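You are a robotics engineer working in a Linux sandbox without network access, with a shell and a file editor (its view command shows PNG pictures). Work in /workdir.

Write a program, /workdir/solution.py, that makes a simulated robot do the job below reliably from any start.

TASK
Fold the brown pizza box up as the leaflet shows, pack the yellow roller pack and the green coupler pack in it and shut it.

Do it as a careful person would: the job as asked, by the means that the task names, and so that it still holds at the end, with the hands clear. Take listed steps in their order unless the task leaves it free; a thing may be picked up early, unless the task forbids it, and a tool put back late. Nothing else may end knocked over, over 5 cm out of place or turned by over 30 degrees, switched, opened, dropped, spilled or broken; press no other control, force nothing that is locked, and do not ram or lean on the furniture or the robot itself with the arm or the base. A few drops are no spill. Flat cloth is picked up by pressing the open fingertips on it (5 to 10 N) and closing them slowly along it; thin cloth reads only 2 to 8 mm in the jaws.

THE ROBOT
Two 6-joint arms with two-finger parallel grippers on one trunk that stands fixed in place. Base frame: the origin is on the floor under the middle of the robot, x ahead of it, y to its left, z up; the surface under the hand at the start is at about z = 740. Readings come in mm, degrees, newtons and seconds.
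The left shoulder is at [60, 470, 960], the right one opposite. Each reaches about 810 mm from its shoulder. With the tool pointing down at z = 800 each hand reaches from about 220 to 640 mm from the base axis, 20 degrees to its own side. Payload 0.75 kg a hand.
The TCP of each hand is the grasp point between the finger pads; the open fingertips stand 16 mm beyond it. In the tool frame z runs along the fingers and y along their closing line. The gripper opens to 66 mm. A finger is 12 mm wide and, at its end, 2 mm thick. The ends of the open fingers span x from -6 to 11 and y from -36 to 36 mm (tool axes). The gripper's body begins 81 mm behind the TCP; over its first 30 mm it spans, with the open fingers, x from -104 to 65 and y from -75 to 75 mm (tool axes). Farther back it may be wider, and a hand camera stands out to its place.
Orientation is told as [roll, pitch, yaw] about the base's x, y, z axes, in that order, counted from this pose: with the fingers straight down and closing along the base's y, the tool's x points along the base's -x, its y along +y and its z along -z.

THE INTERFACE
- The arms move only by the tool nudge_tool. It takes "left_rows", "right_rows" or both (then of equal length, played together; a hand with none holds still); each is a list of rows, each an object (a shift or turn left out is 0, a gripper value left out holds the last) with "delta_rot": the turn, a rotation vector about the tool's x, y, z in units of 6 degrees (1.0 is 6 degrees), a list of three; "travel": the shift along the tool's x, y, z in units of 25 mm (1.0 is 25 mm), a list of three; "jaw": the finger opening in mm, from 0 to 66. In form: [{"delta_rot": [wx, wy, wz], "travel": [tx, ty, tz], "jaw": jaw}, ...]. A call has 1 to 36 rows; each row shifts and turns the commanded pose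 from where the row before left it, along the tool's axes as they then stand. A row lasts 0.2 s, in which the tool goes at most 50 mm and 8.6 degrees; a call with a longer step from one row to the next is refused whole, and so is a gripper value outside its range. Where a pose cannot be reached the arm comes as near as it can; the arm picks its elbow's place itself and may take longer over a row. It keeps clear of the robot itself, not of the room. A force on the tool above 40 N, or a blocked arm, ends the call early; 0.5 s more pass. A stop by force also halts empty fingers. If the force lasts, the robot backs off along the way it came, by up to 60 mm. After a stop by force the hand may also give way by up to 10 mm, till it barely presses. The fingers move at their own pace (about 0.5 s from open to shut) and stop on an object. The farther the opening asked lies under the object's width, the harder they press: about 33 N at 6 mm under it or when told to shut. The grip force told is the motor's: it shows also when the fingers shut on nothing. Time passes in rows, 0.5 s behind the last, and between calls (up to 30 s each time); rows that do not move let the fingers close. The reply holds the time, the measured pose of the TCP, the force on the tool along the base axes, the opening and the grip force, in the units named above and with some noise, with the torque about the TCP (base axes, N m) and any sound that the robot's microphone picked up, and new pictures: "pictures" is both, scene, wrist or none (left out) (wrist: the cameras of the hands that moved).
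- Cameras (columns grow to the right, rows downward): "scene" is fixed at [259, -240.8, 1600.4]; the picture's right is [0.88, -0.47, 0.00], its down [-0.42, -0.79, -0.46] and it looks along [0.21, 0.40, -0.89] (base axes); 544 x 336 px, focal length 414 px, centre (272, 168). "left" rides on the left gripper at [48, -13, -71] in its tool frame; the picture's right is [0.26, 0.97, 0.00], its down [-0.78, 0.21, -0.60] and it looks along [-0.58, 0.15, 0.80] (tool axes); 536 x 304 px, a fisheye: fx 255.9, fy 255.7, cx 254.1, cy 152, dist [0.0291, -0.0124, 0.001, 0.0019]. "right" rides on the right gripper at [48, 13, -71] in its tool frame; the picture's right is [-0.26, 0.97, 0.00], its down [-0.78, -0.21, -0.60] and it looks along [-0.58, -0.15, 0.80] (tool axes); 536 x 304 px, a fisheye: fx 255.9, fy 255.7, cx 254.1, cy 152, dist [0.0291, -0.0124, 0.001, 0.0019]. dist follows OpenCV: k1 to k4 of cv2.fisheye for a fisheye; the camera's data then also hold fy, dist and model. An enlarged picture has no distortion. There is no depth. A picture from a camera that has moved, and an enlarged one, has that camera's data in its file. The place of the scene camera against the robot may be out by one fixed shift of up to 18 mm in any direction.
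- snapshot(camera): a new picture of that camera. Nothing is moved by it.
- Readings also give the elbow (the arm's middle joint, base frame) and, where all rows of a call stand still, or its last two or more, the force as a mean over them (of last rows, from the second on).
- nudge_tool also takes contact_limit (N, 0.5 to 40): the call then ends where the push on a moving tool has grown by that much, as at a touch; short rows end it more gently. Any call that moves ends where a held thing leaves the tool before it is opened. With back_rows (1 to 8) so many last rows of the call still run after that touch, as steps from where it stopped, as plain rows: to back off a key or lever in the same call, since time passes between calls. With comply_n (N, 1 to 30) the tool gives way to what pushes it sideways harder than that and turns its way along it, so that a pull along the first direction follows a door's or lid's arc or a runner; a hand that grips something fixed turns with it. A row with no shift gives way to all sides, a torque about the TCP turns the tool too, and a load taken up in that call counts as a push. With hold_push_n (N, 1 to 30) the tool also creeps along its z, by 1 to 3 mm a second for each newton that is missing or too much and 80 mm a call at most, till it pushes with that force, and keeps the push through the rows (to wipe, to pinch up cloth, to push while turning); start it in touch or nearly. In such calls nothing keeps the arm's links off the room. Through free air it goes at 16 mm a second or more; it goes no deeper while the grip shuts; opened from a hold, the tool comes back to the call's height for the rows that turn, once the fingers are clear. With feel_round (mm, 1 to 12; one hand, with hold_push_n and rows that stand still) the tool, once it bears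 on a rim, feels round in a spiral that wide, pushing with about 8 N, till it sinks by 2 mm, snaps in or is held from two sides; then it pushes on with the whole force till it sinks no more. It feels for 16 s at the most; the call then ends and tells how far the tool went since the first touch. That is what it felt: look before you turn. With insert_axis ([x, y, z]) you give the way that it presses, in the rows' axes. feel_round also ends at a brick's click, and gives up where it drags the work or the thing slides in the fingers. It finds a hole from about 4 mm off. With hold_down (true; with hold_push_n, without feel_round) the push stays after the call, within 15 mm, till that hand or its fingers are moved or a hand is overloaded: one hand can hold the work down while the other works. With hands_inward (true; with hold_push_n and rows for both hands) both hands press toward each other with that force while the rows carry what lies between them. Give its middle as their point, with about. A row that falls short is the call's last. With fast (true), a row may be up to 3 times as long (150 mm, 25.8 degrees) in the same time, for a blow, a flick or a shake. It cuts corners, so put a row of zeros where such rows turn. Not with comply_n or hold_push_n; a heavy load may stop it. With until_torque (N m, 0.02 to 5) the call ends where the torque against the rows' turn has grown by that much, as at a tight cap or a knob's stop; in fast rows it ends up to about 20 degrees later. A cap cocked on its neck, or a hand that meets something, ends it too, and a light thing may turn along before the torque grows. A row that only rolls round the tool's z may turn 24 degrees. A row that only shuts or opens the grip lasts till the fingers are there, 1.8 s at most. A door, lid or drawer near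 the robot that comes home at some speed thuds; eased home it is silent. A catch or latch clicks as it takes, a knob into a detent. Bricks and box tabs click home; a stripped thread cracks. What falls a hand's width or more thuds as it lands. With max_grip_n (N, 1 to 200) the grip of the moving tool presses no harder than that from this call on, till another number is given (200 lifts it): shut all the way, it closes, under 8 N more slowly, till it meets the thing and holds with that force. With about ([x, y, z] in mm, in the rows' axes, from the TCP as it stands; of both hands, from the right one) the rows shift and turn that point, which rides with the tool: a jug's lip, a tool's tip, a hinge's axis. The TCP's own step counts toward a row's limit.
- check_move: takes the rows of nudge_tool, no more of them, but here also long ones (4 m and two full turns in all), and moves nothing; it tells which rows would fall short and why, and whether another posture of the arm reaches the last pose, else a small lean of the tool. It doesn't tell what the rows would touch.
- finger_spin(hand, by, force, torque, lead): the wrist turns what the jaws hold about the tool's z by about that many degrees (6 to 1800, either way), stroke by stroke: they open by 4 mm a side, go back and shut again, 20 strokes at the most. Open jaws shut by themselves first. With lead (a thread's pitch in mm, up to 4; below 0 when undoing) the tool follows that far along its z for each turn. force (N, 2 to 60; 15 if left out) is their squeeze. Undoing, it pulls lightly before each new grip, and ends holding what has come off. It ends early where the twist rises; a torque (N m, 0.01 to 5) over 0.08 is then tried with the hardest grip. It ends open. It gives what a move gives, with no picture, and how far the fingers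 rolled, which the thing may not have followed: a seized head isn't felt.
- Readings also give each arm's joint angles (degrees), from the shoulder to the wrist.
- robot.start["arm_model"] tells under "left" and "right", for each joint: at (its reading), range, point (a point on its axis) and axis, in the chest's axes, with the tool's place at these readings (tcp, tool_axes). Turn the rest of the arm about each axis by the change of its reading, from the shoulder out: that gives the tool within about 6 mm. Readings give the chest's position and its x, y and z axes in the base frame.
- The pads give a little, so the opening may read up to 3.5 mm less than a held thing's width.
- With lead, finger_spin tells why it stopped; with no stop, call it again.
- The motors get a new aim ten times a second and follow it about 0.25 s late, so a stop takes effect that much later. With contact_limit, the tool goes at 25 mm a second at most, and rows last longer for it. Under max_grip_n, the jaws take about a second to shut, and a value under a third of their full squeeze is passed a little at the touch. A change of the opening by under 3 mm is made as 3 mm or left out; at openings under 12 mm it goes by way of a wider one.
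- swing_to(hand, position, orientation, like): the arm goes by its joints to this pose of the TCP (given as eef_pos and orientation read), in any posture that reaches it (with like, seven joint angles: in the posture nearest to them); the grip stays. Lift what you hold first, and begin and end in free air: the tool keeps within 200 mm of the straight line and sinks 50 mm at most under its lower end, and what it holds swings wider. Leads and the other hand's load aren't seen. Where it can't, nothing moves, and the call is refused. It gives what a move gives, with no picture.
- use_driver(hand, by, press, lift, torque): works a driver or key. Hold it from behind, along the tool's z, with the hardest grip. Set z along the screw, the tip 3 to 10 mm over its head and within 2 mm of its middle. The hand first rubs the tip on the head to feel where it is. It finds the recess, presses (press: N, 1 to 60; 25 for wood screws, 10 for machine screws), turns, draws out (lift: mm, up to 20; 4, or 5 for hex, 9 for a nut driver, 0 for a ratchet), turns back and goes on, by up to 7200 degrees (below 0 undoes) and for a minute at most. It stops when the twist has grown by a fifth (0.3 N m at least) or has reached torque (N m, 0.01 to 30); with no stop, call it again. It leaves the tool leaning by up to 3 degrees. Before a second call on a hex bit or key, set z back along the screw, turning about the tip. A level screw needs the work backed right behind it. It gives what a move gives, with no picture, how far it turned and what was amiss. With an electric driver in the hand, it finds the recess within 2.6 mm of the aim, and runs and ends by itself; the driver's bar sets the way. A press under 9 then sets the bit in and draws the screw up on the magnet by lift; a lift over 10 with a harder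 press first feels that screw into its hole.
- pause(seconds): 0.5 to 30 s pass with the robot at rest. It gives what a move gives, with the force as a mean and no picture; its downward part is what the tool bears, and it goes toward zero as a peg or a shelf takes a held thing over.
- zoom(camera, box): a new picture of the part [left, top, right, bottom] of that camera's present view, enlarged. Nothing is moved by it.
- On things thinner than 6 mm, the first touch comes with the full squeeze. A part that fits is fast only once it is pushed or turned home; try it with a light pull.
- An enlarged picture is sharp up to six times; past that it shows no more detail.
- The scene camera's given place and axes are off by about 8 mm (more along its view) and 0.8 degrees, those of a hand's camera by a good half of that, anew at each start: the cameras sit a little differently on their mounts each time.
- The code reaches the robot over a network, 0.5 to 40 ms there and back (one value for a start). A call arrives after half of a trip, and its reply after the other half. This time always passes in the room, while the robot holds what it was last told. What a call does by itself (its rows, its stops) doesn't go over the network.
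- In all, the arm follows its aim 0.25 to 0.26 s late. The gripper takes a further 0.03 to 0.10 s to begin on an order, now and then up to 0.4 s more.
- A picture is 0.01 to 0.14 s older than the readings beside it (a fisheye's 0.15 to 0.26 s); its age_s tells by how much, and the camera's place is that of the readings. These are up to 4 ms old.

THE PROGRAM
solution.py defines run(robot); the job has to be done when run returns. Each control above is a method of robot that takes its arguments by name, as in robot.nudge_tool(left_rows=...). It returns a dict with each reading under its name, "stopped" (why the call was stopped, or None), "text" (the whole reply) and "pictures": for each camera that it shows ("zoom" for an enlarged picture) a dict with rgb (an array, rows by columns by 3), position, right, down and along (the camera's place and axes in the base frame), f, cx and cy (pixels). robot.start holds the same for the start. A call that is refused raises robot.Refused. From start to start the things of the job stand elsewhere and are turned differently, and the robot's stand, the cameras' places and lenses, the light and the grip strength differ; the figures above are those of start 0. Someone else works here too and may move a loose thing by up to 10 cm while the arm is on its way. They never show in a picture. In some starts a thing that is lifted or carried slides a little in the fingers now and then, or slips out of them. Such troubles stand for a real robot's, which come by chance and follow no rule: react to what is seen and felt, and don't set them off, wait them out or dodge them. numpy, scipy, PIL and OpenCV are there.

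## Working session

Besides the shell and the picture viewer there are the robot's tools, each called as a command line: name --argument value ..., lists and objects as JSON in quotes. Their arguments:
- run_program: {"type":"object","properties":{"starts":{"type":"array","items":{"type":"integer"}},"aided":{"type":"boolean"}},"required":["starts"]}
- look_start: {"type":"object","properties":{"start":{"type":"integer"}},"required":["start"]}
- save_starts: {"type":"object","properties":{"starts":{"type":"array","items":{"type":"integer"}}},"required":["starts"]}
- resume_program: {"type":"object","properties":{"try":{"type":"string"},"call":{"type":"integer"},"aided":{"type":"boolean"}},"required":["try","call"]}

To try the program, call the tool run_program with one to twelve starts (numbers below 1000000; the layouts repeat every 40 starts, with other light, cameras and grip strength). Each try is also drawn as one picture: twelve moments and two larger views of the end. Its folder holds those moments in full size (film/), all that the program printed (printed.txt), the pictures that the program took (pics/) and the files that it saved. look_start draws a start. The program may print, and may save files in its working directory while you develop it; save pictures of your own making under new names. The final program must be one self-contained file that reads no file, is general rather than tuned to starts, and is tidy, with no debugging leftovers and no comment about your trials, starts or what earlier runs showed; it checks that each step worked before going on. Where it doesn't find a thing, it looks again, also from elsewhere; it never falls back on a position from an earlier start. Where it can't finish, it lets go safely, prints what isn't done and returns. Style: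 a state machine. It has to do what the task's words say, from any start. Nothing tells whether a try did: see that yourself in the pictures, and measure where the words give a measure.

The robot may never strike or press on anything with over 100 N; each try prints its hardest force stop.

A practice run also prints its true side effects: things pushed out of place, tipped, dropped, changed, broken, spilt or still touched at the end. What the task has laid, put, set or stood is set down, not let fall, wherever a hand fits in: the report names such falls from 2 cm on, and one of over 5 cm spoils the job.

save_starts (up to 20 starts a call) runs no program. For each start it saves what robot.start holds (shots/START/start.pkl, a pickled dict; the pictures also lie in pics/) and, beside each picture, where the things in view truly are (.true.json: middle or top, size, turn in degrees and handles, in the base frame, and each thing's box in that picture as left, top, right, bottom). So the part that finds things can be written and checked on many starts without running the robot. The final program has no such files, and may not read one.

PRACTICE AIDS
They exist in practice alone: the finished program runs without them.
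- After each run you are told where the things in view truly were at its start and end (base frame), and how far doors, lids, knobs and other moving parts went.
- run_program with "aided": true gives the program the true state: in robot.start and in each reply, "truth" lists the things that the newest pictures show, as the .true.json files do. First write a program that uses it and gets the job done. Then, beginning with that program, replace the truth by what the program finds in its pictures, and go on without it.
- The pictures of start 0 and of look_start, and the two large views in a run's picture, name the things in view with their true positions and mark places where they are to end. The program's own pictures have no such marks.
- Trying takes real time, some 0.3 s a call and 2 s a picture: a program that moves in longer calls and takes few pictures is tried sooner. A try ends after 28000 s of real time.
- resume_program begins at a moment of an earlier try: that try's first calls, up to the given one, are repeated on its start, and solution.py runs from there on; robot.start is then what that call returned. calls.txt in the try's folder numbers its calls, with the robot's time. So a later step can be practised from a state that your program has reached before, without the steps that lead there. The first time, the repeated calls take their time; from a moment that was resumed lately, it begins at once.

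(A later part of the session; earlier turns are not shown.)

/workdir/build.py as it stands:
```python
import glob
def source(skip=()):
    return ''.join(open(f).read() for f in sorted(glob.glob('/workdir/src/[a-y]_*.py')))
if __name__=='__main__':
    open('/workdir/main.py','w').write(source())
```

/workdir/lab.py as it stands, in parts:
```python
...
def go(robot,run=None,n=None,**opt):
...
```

```bash
cd /workdir && cat > solution.py <<'E'
import sys; sys.path.insert(0,'/workdir')
from lab import *
def run(robot): go(robot,verbose=False,override=False)
E
python3 build.py && python3 -c "import lab" && cat src/j_job.py
```

```text
# ---------------------------------------------------------------- the job

def note(*words):
    pass


class Job(Hands):
    """The state machine: each state does one step of the leaflet, and what is seen after it picks the next state."""

    TRIES = 7
    STAGES = ("finding the blank", "raising the side walls and their ears", "rolling the front wall over",
              "folding the lid's wings and flap", "packing the packs", "shutting the lid")

    def __init__(self, robot):
        super().__init__(robot)
        self.packed, self.tries = [], Counter()

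    def next_state(self):
        """The stage that the job is in, and the state to go to with what it works on; None when all is done."""
        def short(kind, least):
            return [name for name in CREASES if name.endswith(kind) and box[name] < least]

        box = self.box
        if self.planner is None:
            return 0, self.prepare
        if self.planner.room.snag is not None and self.tries[0, self.free_blank] < 4:
            return 0, self.free_blank
        if box["inner"] < 80:
            if short("wall", 83):
                return 1, self.raise_wall, *short("wall", 83)
            if short("ear", 70):
                return 1, self.fold_ear, *short("ear", 70)
            return 2, self.raise_front if box["front"] < 40 else self.curl_front
        if not self.link.clicks:
            return 2, self.seat_tabs if self.tries[2, self.seat_tabs] < self.tries[2, self.curl_front] else self.curl_front
        if box.slope() > 170:
            return None
        if short("wing", 85) and not short("wing", 52):
            return 3, self.press_wing, *short("wing", 85)
        if box.slope() < 40:
            return 3, self.raise_lid
        if short("wing", 52):
            return 3, self.bend_wing, *short("wing", 52)
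        if box["flap"] < 50:
            return 3, self.bend_flap
        for name in Pack.SIZES:
            if name not in self.packed:
                return 4, self.stow, name
        return 5, self.shut_lid

    def run(self):
        while (state := self.next_state()) is not None:
            stage, action, *names = state
            self.tries[state] += 1
            if self.tries[state] > self.TRIES:
                print("Not done:", ", ".join(self.STAGES[stage:]))
                return
            note("state", self, state)
            try:
                action(*names)
            except Failure as trouble:
                print(f"While {self.STAGES[stage]}: {trouble}")
                note("trouble", self, trouble)
                self.recover()
        print("The box is folded, packed and shut.")

    def recover(self):
        """Bring both hands to rest, and see where the box is."""
        if self.planner is not None:
            for arm in self.arms:
                with suppress(Failure):
                    self.withdraw(arm)
            self.look()

    # ------------------------------------------------------------ the states

    def find_blank(self):
        """The flat blank's rough place: from the scene camera, else from the hands."""
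        anywhere = Box().placed(380, 110, 0)
        box, score = find_box([self.sight.overview()], anywhere, 250, 46)
        if score < 0.3:
            box, score = find_box([self.sight.from_hand(arm) for arm in self.arms], anywhere, 250, 46)
        if score < 0.3:
            raise Failure("the blank is nowhere to be seen")
        return box

    def prepare(self):
        """Find the blank, calibrate the arms and cameras on it, and map the table around it."""
        for arm in self.arms:
            arm.go(arm.rest, 270)
            arm.anchor(arm.rest)
        rough = self.find_blank()
        shots = {arm.name: self.sight.survey(arm, rough) for arm in self.arms}
        if self.find_blank().distance(rough) > 14:
            raise Failure("the blank was moved while the hands looked at it")
        self.box, agreeing = self.sight.calibrate(rough, shots)
        fitting = [self.sight.align(name, self.box) for name in self.sight.lenses]
        note("prepared", self, agreeing, fitting, shots)
        if agreeing < 6 or min(fitting) < 30:
            raise Failure("the pictures of the blank do not agree")
        for name in self.sight.lenses:
            self.sight.note_backdrop(name, self.box)
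        self.planner = Planner(self.arms, Room(self.box, [view for arm in self.arms for _, view in shots[arm.name]]))

    def free_blank(self):
        """Pull off the cloth that is caught on the blank; then the table is mapped anew."""
        arm, move, hold = self.arrange(Pluck.all(self.box, self.planner.room.snag), Prop.on_floor(self.box))
        try:
            self.pluck(arm, move, hold)
        finally:
            self.recover()
            self.planner = None

    def raise_wall(self, *names):
        works = [move for name in names for move in Lift.wall(self.box, name, 156 if self.box[name] < 60 else 164)]
        self.step(works, Prop.on_floor(self.box), self.lift)

    def fold_ear(self, *names):
        works = [move for name in names for move in Carry.ear(self.box, name, 148 if self.box[name] < 50 else 155)]
        self.step(works, Prop.on_floor(self.box), self.carry)

    def raise_front(self):
        self.step(Lift.front(self.box), Prop.on_floor(self.box), self.lift)

    def curl_front(self):
        self.step(Curl.all(self.box), Prop.on_floor(self.box), self.curl)

    def seat_tabs(self):
        """Press on the top of the double wall, so that its tabs click home."""
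        arm, prop, _ = self.arrange([Prop.on_wall(self.box, *choice) for choice in product((0, 12, 24), (-1, 1))], [])
        if self.hover(arm, prop):
            self.press(arm, prop, 25)
            self.link.call("pause", seconds=1)
            self.withdraw(arm)
            if self.link.clicks:
                self.box = Curl.locked(self.box)
            self.look()

    def raise_lid(self):
        self.step(Lift.lid(self.box), Prop.all(self.box), self.lift)

    def bend_wing(self, *names):
        works = [move for name in names for move in Carry.wing(self.box, name, 125)]
        self.step(works, Prop.all(self.box), self.carry, ("back", "lid"))

    def press_wing(self, *names):
        works = [move for name in names for move in Squeeze.all(self.box, name, 161 if self.box[name] < 78 else 167)]
        self.step(works, Prop.all(self.box), self.squeeze, ("back", "lid"))

    def bend_flap(self):
        self.step(Carry.flap(self.box, 115), Prop.all(self.box), self.carry, ("back", "lid"))

    def stow(self, name):
        """Find a pack, take it and set it down in the box."""
        pack = self.search(name)
        arm, puts = self.planner.fetching(self.box, pack)
        _, put, _ = self.arrange(puts, [], [arm])
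        pack = self.pick(arm, pack, put.choice)
        self.look()
        pack = self.put(arm, pack, put)
        self.withdraw(arm)
        self.look()
        if pack.lies_in(self.box):
            self.packed.append(name)

    def shut_lid(self):
        self.step(Shut.all(self.box), Tuck.holds(self.box), self.shut)


def run(robot):
    Job(robot).run()
```

```bash
cd /workdir && cat src/i_hands.py
```

```text
# ---------------------------------------------------------------- doing

class Hands:
    """The two hands at work on the box, and what is known of the box."""

    def __init__(self, robot):
        self.link = Link(robot)
        self.arms = self.link.arms
        self.sight = Sight(self.link, self.arms)
        self.planner = self.box = None
        self.done = []      # the moves made so far; another one is preferred where a step has to be repeated

    # ------------------------------------------------------------ looking

    def look(self, outcomes=(), creases=(), reach=110):
        """Bring the box's place up to date, and some creases, which are either as they were or as in an outcome."""
        guesses = [*outcomes, self.box]
        points = np.vstack([outline for box in guesses for outline in box.outlines()])
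        cameras = ["scene"] + [arm.name for arm in self.arms if arm.resting()]
        views = [self.sight.close_up(name, points, 10) for name in cameras]
        if reach:
            guesses += [find_box(views, box, reach, 20)[0] for box in guesses]
        creeping = dict.fromkeys(("back", "lid"), 2.0) if self.box.slope() > 15 else {}
        before = self.box
        seen, fitting = track(guesses, {"x": 3.0, "y": 3.0, "yaw": 1.5, **creeping, **dict.fromkeys(creases, 9.0)}, views)
        self.box = seen if len(views) == 3 or creases else self.box.placed(*seen.place)
        note("look", self, views, fitting, before, outcomes[0] if outcomes else None, creases, reach)

    # ------------------------------------------------------------ coming and going

    def way(self, move):
        return [(self.box.frame() @ pose, gap) for pose, gap, _ in move.keys]

    def toward(self, direction):
        """A direction of the box frame in the base frame."""
        return np.asarray(direction, float) @ self.box.frame()[:3, :3].T

    def travel(self, arm, pose, gap=OPEN):
        arm.travel(self.planner.route(arm, self.box, pose, gap), gap)

    def hover(self, arm, move):
        """Take a hand to a move's first key; tells whether the box is still where it was."""
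        before = self.box
        self.travel(arm, *self.way(move)[0])
        self.look()
        if self.box.distance(before) < 12:
            self.box = before
            return True
        self.park(arm)
        self.look()
        return False

    def come(self, arm, move):
        """Take a hand to a move's second key."""
        self.travel(arm, *self.way(move)[0])
        self.play(arm, move, 1, 1, mm=14)
        arm.settle(2.0)

    def park(self, arm):
        if not arm.resting():
            self.travel(arm, arm.rest)
        arm.anchor(arm.command if arm.known else arm.rest)

    def withdraw(self, arm):
        """Let go of whatever a hand holds or presses on, draw it back along its fingers and park it."""
        if arm.resting():
            return None if arm.known else self.park(arm)
        if arm.jaw < 1 and arm.gap() > 35:
            with suppress(Failure):
                arm.move(shift(z=TABLE + 6 - apply(arm.goal(), tip())[2]) @ arm.goal(), mm=5, contact_limit=10)
        with suppress(Failure):
            arm.move(arm.goal(), max_grip_n=200)
        with suppress(Failure):
            if arm.jaw < 30:
                arm.grip(max(34, arm.gap() + 9))
        with suppress(Failure):
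            start = shift(z=10) @ arm.goal()
            backs = [start @ shift(z=-back) for back in (0, 20, 40, 60)]
            arm.move([pose for pose in backs if np.isfinite(arm.inverse(pose)).all()], mm=15)
        self.park(arm)

    def nudge(self, arm, by):
        """Stop pushing, and move a hand by a step of the box frame."""
        arm.move(arm.goal())
        arm.move(shift(*self.toward(by)) @ arm.goal())

    def play(self, arm, move, first, last, push=(0, 0, 0), **options):
        """Go through a move's keys from one to another, with one push or one for each key of the move."""
        way, push = self.way(move), np.broadcast_to(push, (len(move.keys), 3))
        numbers = np.linspace(first, last, abs(last - first) + 1).round().astype(int)
        arm.move([way[k] for k in numbers], push=push[numbers], **options)
        note("play", self, arm, move, last)

    def insist(self, arm, move, most, at, stride=4, dwell=5, waits=0, **options):
        """Go through a move's keys and dwell at the last, pushing as much more as it takes to keep up with them.

        Where the fingertip falls far behind on the way, the keys wait for it, so many times at the most.
        """
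        def push(key):
            return self.toward(move.forces[key] + more * move.onward[key])

        def adapt(key):
            onward = self.toward(move.onward[key])
            return np.clip(more + 0.7 * (arm.lag(at) @ onward) / (onward @ arm.softness(at) @ onward), -3, most)

        way, more = self.way(move), 0.0
        last, ends = len(way) - 1, np.array([apply(pose, tip(at)) for pose, _ in way])
        for start in [*range(2, last + 1, stride)] + [last] * dwell:
            part = range(start, min(last + 1, start + stride))
            arm.move([way[k] for k in part], push=[push(k) for k in part], at=at, rest=2 * (start == last), **options)
            note("insist", self, arm, move, part[-1], more)
            while waits and part[-1] < last and arm.lag(at) @ self.toward(move.onward[start]) > 10:
                reached = 2 + np.linalg.norm(ends[2:] - apply(arm.pose(), tip(at)), axis=1).argmin()
                more, waits = adapt(reached), waits - 1
                arm.drag = np.tanh((arm.aim - arm.joints()) / 0.3)
                arm.move([arm.goal()] * 2, push=push(reached), at=at, rest=1)
                note("wait", self, arm, move, reached, more)
            more = adapt(part[-1])

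    # ------------------------------------------------------------ holding and moving the box

    def press(self, arm, prop, push):
        """Put a hovering hand's fingertips down and press; returns the shift to where they meet the card."""
        level = arm.touch_down(self.way(prop)[1][0], 8)
        arm.bear_down(push)
        note("pressed", self, arm, level[2, 3])
        return level

    def clasp(self, arm, move):
        """Shut the jaws on the panel that they stand astride."""
        arm.move((self.way(move)[2][0], 34.0), mm=6, rest=1)
        arm.grip(0, rows=6)
        note("gripped", self, arm)
        if not 0.8 < arm.gap() < 8:
            raise Failure(f"the jaws missed the {move.touches[0]}")

    def relocate(self, place):
        """Take the box toward a place: by a side wall if one stands, else by sliding it under the fingertips."""
        arm, move, places = self.planner.shifting(self.box, place)
        note("shift", self, arm, move, places)
        if not self.hover(arm, move):
            return
        way = [frame @ move.keys[-1][0] for frame in frames_of([self.box.place, *places[1:]])]
        if isinstance(move, Prop):
            level, run = self.press(arm, move, 15), (way[-1] - way[0])[:3, 3]
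            arm.move(list(level @ way), mm=8, degrees=2.5, push=15 * (0.5 * run / max(10, np.linalg.norm(run)) - Z), rest=1)
        else:
            self.play(arm, move, 1, 1, mm=14)
            arm.settle(2.0)
            self.clasp(arm, move)
            arm.move([shift(z=2) @ pose for pose in way] + way[-1:], mm=10, degrees=3, rest=1)
            arm.settle(2.0)
        note("shifted", self, arm)
        self.box = self.box.placed(*places[-1])
        self.withdraw(arm)
        self.look()

    def arrange(self, works, holds, arms=None):
        """Get the box to where one of some moves can be done, with the holder over it: the arm, move and hold."""
        for patience in range(0, 64, 8):
            place, arm, work, hold = self.planner.plan(self.box, works, holds, patience, arms)
            if place is not None:
                self.relocate(place)
            elif hold is None or self.hover(self.planner.other(arm), hold):
                return arm, work, hold
        raise Failure("the box does not get to where the hands reach it")

    def step(self, works, holds, act, creases=()):
        """Do one of some moves while the other hand holds the box, and look at what came of it."""
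        for work in works:
            work.cost += 8 * sum(map(work.resembles, self.done))
        arm, work, hold = self.arrange(works, holds)
        holder = self.planner.other(arm)
        self.done.append(work)
        try:
            self.press(holder, hold, hold.push)
            self.look(reach=0)
            arm.holder = holder
            act(arm, work, *hold.later)
        finally:
            arm.holder = None
            self.withdraw(arm)
            self.withdraw(holder)
            outcomes = work.outcomes(self.box) if work.creases else []
            changed = [name for name in CREASES if outcomes and outcomes[0][name] != self.box[name]]
            self.look(outcomes, list(dict.fromkeys((*work.creases, *creases, *changed))))

    def pluck(self, arm, move, hold):
        """Pinch up the cloth, hold the blank, pull as hard as it takes to part them, and lay the cloth down again."""
        self.travel(arm, *self.way(move)[0])
        self.press(arm, move, 8)
        arm.move([(arm.goal(), gap) for gap in np.linspace(move.GAP, 0, 14)], push=-6 * Z)
        arm.grip(0, rows=4)
        arm.move(self.way(move)[2])
        self.press(self.planner.other(arm), hold, 17)
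        self.insist(arm, move, 14, 0.0, stride=1, dwell=3, waits=6, mm=5)
        arm.move([self.way(move)[-7], self.box.frame() @ move.laying])

    # ------------------------------------------------------------ folding

    def catch(self, arm, move):
        """Put the fingertip on the table, push it against the edge and rock it in under."""
        at, inward = move.flip * OPEN / 2, self.toward(-move.outward)
        self.travel(arm, *self.way(move)[0])
        level = arm.touch_down(self.way(move)[1][0], 6, at)
        note("down", self, arm, level[2, 3])
        rocking = list(level @ self.box.frame() @ move.rocking)
        arm.move(rocking[0], mm=2, push=9 * inward - 5 * Z, at=at, rest=1)
        arm.move(rocking[1:3], degrees=2.5, push=11 * inward - 4 * Z, at=at)
        note("rock", self, arm)
        given = np.clip(-arm.lag(at) @ inward, -2, 7) * inward
        self.box = self.box.placed(*self.box.place + given)
        arm.move(shift(*given) @ rocking[3], degrees=2.5, push=11 * inward - 3 * Z, at=at)
        arm.move(shift(*given) @ rocking[4], mm=1.5, push=9 * inward, at=at)
        note("up", self, arm)

    def lift(self, arm, move):
        """Raise a panel from below, hold it beyond its place, and follow it back as it springs."""
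        (self.catch if move.lying else self.come)(arm, move)
        self.insist(arm, move, 12, move.flip * OPEN / 2, waits=4, mm=6)
        rest = sum(move.outcome(self.box)[name] for name in move.creases) - 5
        angles = [sum(box[name] for name in move.creases) for _, _, box in move.keys]
        key = max([2] + [k for k, angle in enumerate(angles) if angle < rest])
        self.play(arm, move, len(angles) - 1, key, mm=12, degrees=6)
        along = self.toward(move.outcome(self.box).local[move.creases[-1]][:3, :3] @ move.outward)
        arm.move(shift(*45 * along) @ arm.goal(), mm=12)

    def carry(self, arm, move):
        """Grip a panel, hold it beyond its place and bring it back."""
        self.come(arm, move)
        self.clasp(arm, move)
        self.play(arm, move, 2, move.peak, mm=12, degrees=6)
        self.link.call("pause", seconds=4)
        note("dwelt", self, arm)
        self.play(arm, move, move.peak + 1, len(move.keys) - 1, mm=12, degrees=6)

    def curl(self, arm, move):
        """Roll the inner wall over the ears, shut the jaws on the double wall and draw its tabs down into the floor."""
        def astride(gap, roll, depth=0.0):
            return self.box.frame() @ tool_at(outer - depth * Z, move.attitude(roll), move.flip * gap / 2)

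        clicks, (pose, width, _) = self.link.clicks, move.keys[-1]
        outer = np.r_[apply(pose, tip(move.flip * width / 2))[:2], 10.0]
        self.come(arm, move)
        self.insist(arm, move, 12, -move.flip * OPEN / 4, stride=2, dwell=2, mm=7)
        for gap, roll, jaw in ((27, 6, 23), (23, 3, 17), (18, 0, 12), (13, -3, 5), (9.7, -3, 0), (9.7, 0, 0)):
            arm.move((astride(gap, roll), jaw), rest=1)
            note("closing", self, arm)
        arm.grip(0, rows=5, max_grip_n=7)
        for depth, push in ((2, 5), (4, 10), (5, 15)):
            arm.move(astride(9.7, 0, depth), push=-push * Z, rest=1)
            note("drag", self, arm)
        arm.move(arm.goal(), rest=2, max_grip_n=200)
        arm.grip(30)
        if self.link.clicks > clicks:
            self.box, move.creases = move.locked(self.box), ()
        else:
            self.play(arm, move, len(move.keys) - 1, len(move.keys) // 2)

    def squeeze(self, arm, move):
        """Pin the lid on the table and press a wing down onto it for a while."""
        last, at = len(move.keys) - 1, -move.flip * OPEN / 3
        self.come(arm, move)
        self.play(arm, move, 2, move.pinned, push=-2 * Z, at=at, mm=12)
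        self.play(arm, move, move.pinned, move.pinned, push=-12 * Z, at=at, rest=2)
        self.play(arm, move, move.pinned + 1, last, push=-15 * Z, at=at, rest=2, degrees=3)
        self.link.call("pause", seconds=4)
        note("dwelt", self, arm)
        self.play(arm, move, last, move.pinned, push=-12 * Z, at=at, degrees=6)
        self.play(arm, move, move.pinned, 1, mm=14)

    def shut(self, arm, move, tuck):
        """One hand pushes the lid over and home; the holder lets go half way, and steers the flap in."""
        def push(start, end, most, dwell):
            self.insist(arm, move.leg(start, end), most, move.at, stride=2, dwell=dwell, mm=5)

        tucker, last, inward = self.planner.other(arm), len(tuck.keys) - 1, self.toward(4 * Y)
        self.come(arm, move)
        self.insist(arm, move, 3, move.at, dwell=1, mm=8)
        arm.holder = None
        self.nudge(tucker, (0, -25, 12))
        self.play(tucker, tuck, 0, 0, mm=14)
        tucker.settle(1.5)
        push(48, 67, 3, 1)
        self.play(tucker, tuck, 1, last - 2, push=np.outer(np.linspace(0, 1, last + 1), inward), mm=5, rest=1)
        for key, start in ((last - 1, 67), (last, 71)):
            self.play(tucker, tuck, key, key, push=inward, mm=5)
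            push(start, start + 4, 4, 0)
        push(75, 79, 4, 1)
        self.nudge(tucker, (0, -45, 15))
        push(79, 89, 9, 3)
        self.nudge(arm, (0, 6, 4))

    # ------------------------------------------------------------ packing

    def pack_view(self, name, arm=None):
        view = self.sight.from_hand(arm) if arm else self.sight.overview()
        view.pick_out(name, self.sight.greys[arm.name if arm else "scene"])
        return view

    def search(self, name):
        """A pack's rough place: from the cameras at rest, else from over the table."""
        views = [self.pack_view(name, arm) for arm in (None, *self.arms)]
        left, right = self.arms
        pack, score = find_pack(views, name, np.array([400.0, -60.0]), 370)
        for arm, y in ((right, -230), (right, -340), (right, -60), (left, 150)):
            if score < 0.3:
                for pose in self.sight.lookouts(y):
                    self.travel(arm, pose)
                    views.append(self.pack_view(name, arm))
                self.park(arm)
                pack, score = find_pack(views, name, np.array([400.0, -60.0]), 370)
        note("search", self, pack, score, views)
        if score < 0.1:
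            raise Failure(f"the {name} is nowhere to be seen")
        return pack

    def inspect(self, arm, pack):
        """A pack's place as the hand over it sees it."""
        views = [self.pack_view(pack.name, arm)]
        found = find_pack(views, pack.name, pack.place[:2], 120)[0]
        fits = [fit_pack(guess, views) for guess in (pack, found, Pack(pack.name, found.place + (0, 0, 90, 0)))]
        seen, share = fits[np.argmax([share for _, share in fits] + np.array([0.05, 0, 0]))]
        seen.place[2] -= 180 * round((seen.place[2] - pack.place[2]) / 180)
        note("inspect", self, seen, share, views)
        if share < 0.2:
            raise Failure(f"the {pack.name} is not under the hand")
        return seen

    def pick(self, arm, pack, choice):
        """Come down over a pack, looking again at each stop, and grip it lightly; returns its place."""
        key = 0
        for _ in range(6):
            move = Fetch.pick(self.box, pack, *choice)
            if not np.isfinite(self.planner.rate_move(arm, move, frames_of([self.box.place]))):
                raise Failure(f"the {pack.name} has to be taken another way")
            if key == 0:
                self.travel(arm, *self.way(move)[0])
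            else:
                self.play(arm, move, 2, 2, mm=14, rest=1)
                arm.settle(1.5)
            if key == 1:
                break
            before, pack = pack, self.inspect(arm, pack)
            key = 0 if np.linalg.norm((pack.place - before.place)[:3]) > 30 else 1 if key else 2
        else:
            raise Failure(f"the {pack.name} does not lie still")
        self.play(arm, move, 1, 1, mm=8, rest=1)
        arm.grip(0, rows=7, max_grip_n=10)
        note("gripped", self, arm)
        if abs(arm.gap() - pack.width) > 7:
            raise Failure(f"the jaws missed the {pack.name}")
        return pack

    def put(self, arm, pack, move):
        """Carry a gripped pack low over what lies between, and set it down in the box; returns its place."""
        end = self.box.frame() @ move.frame
        target = np.array([*end[:2, 3], np.arctan2(end[1, 0], end[0, 0]) / RAD, end[2, 3]])
        target[2] -= 360 * round((target[2] - pack.place[2]) / 360)
        card, way = apply(self.box.frame(), self.box.cloud), []
        for share in steps(0, 1, 20 / max(20, np.linalg.norm((target - pack.place)[:3]))):
            x, y, yaw, _ = pack.place + share * (target - pack.place)
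            below = card[np.hypot(card[:, 0] - x, card[:, 1] - y) < 72, 2].max(initial=TABLE + 26)
            way.append(frame_at(x, y, yaw, max(below, TABLE + 26) + 12) @ move.grasp)
        arm.move(way + [shift(z=24) @ end @ move.grasp], mm=14, rest=1)
        if abs(arm.gap() - pack.width) > 7:
            raise Failure(f"the {pack.name} slipped out of the jaws")
        arm.settle(1.5)
        arm.move(shift(z=-1) @ end @ move.grasp, mm=5, rest=2)
        note("set", self, arm)
        arm.grip(move.keys[0][1], max_grip_n=200)
        self.play(arm, move, 0, 0, mm=12)
        arm.grip(OPEN)
        return self.inspect(arm, Pack(pack.name, target))
```

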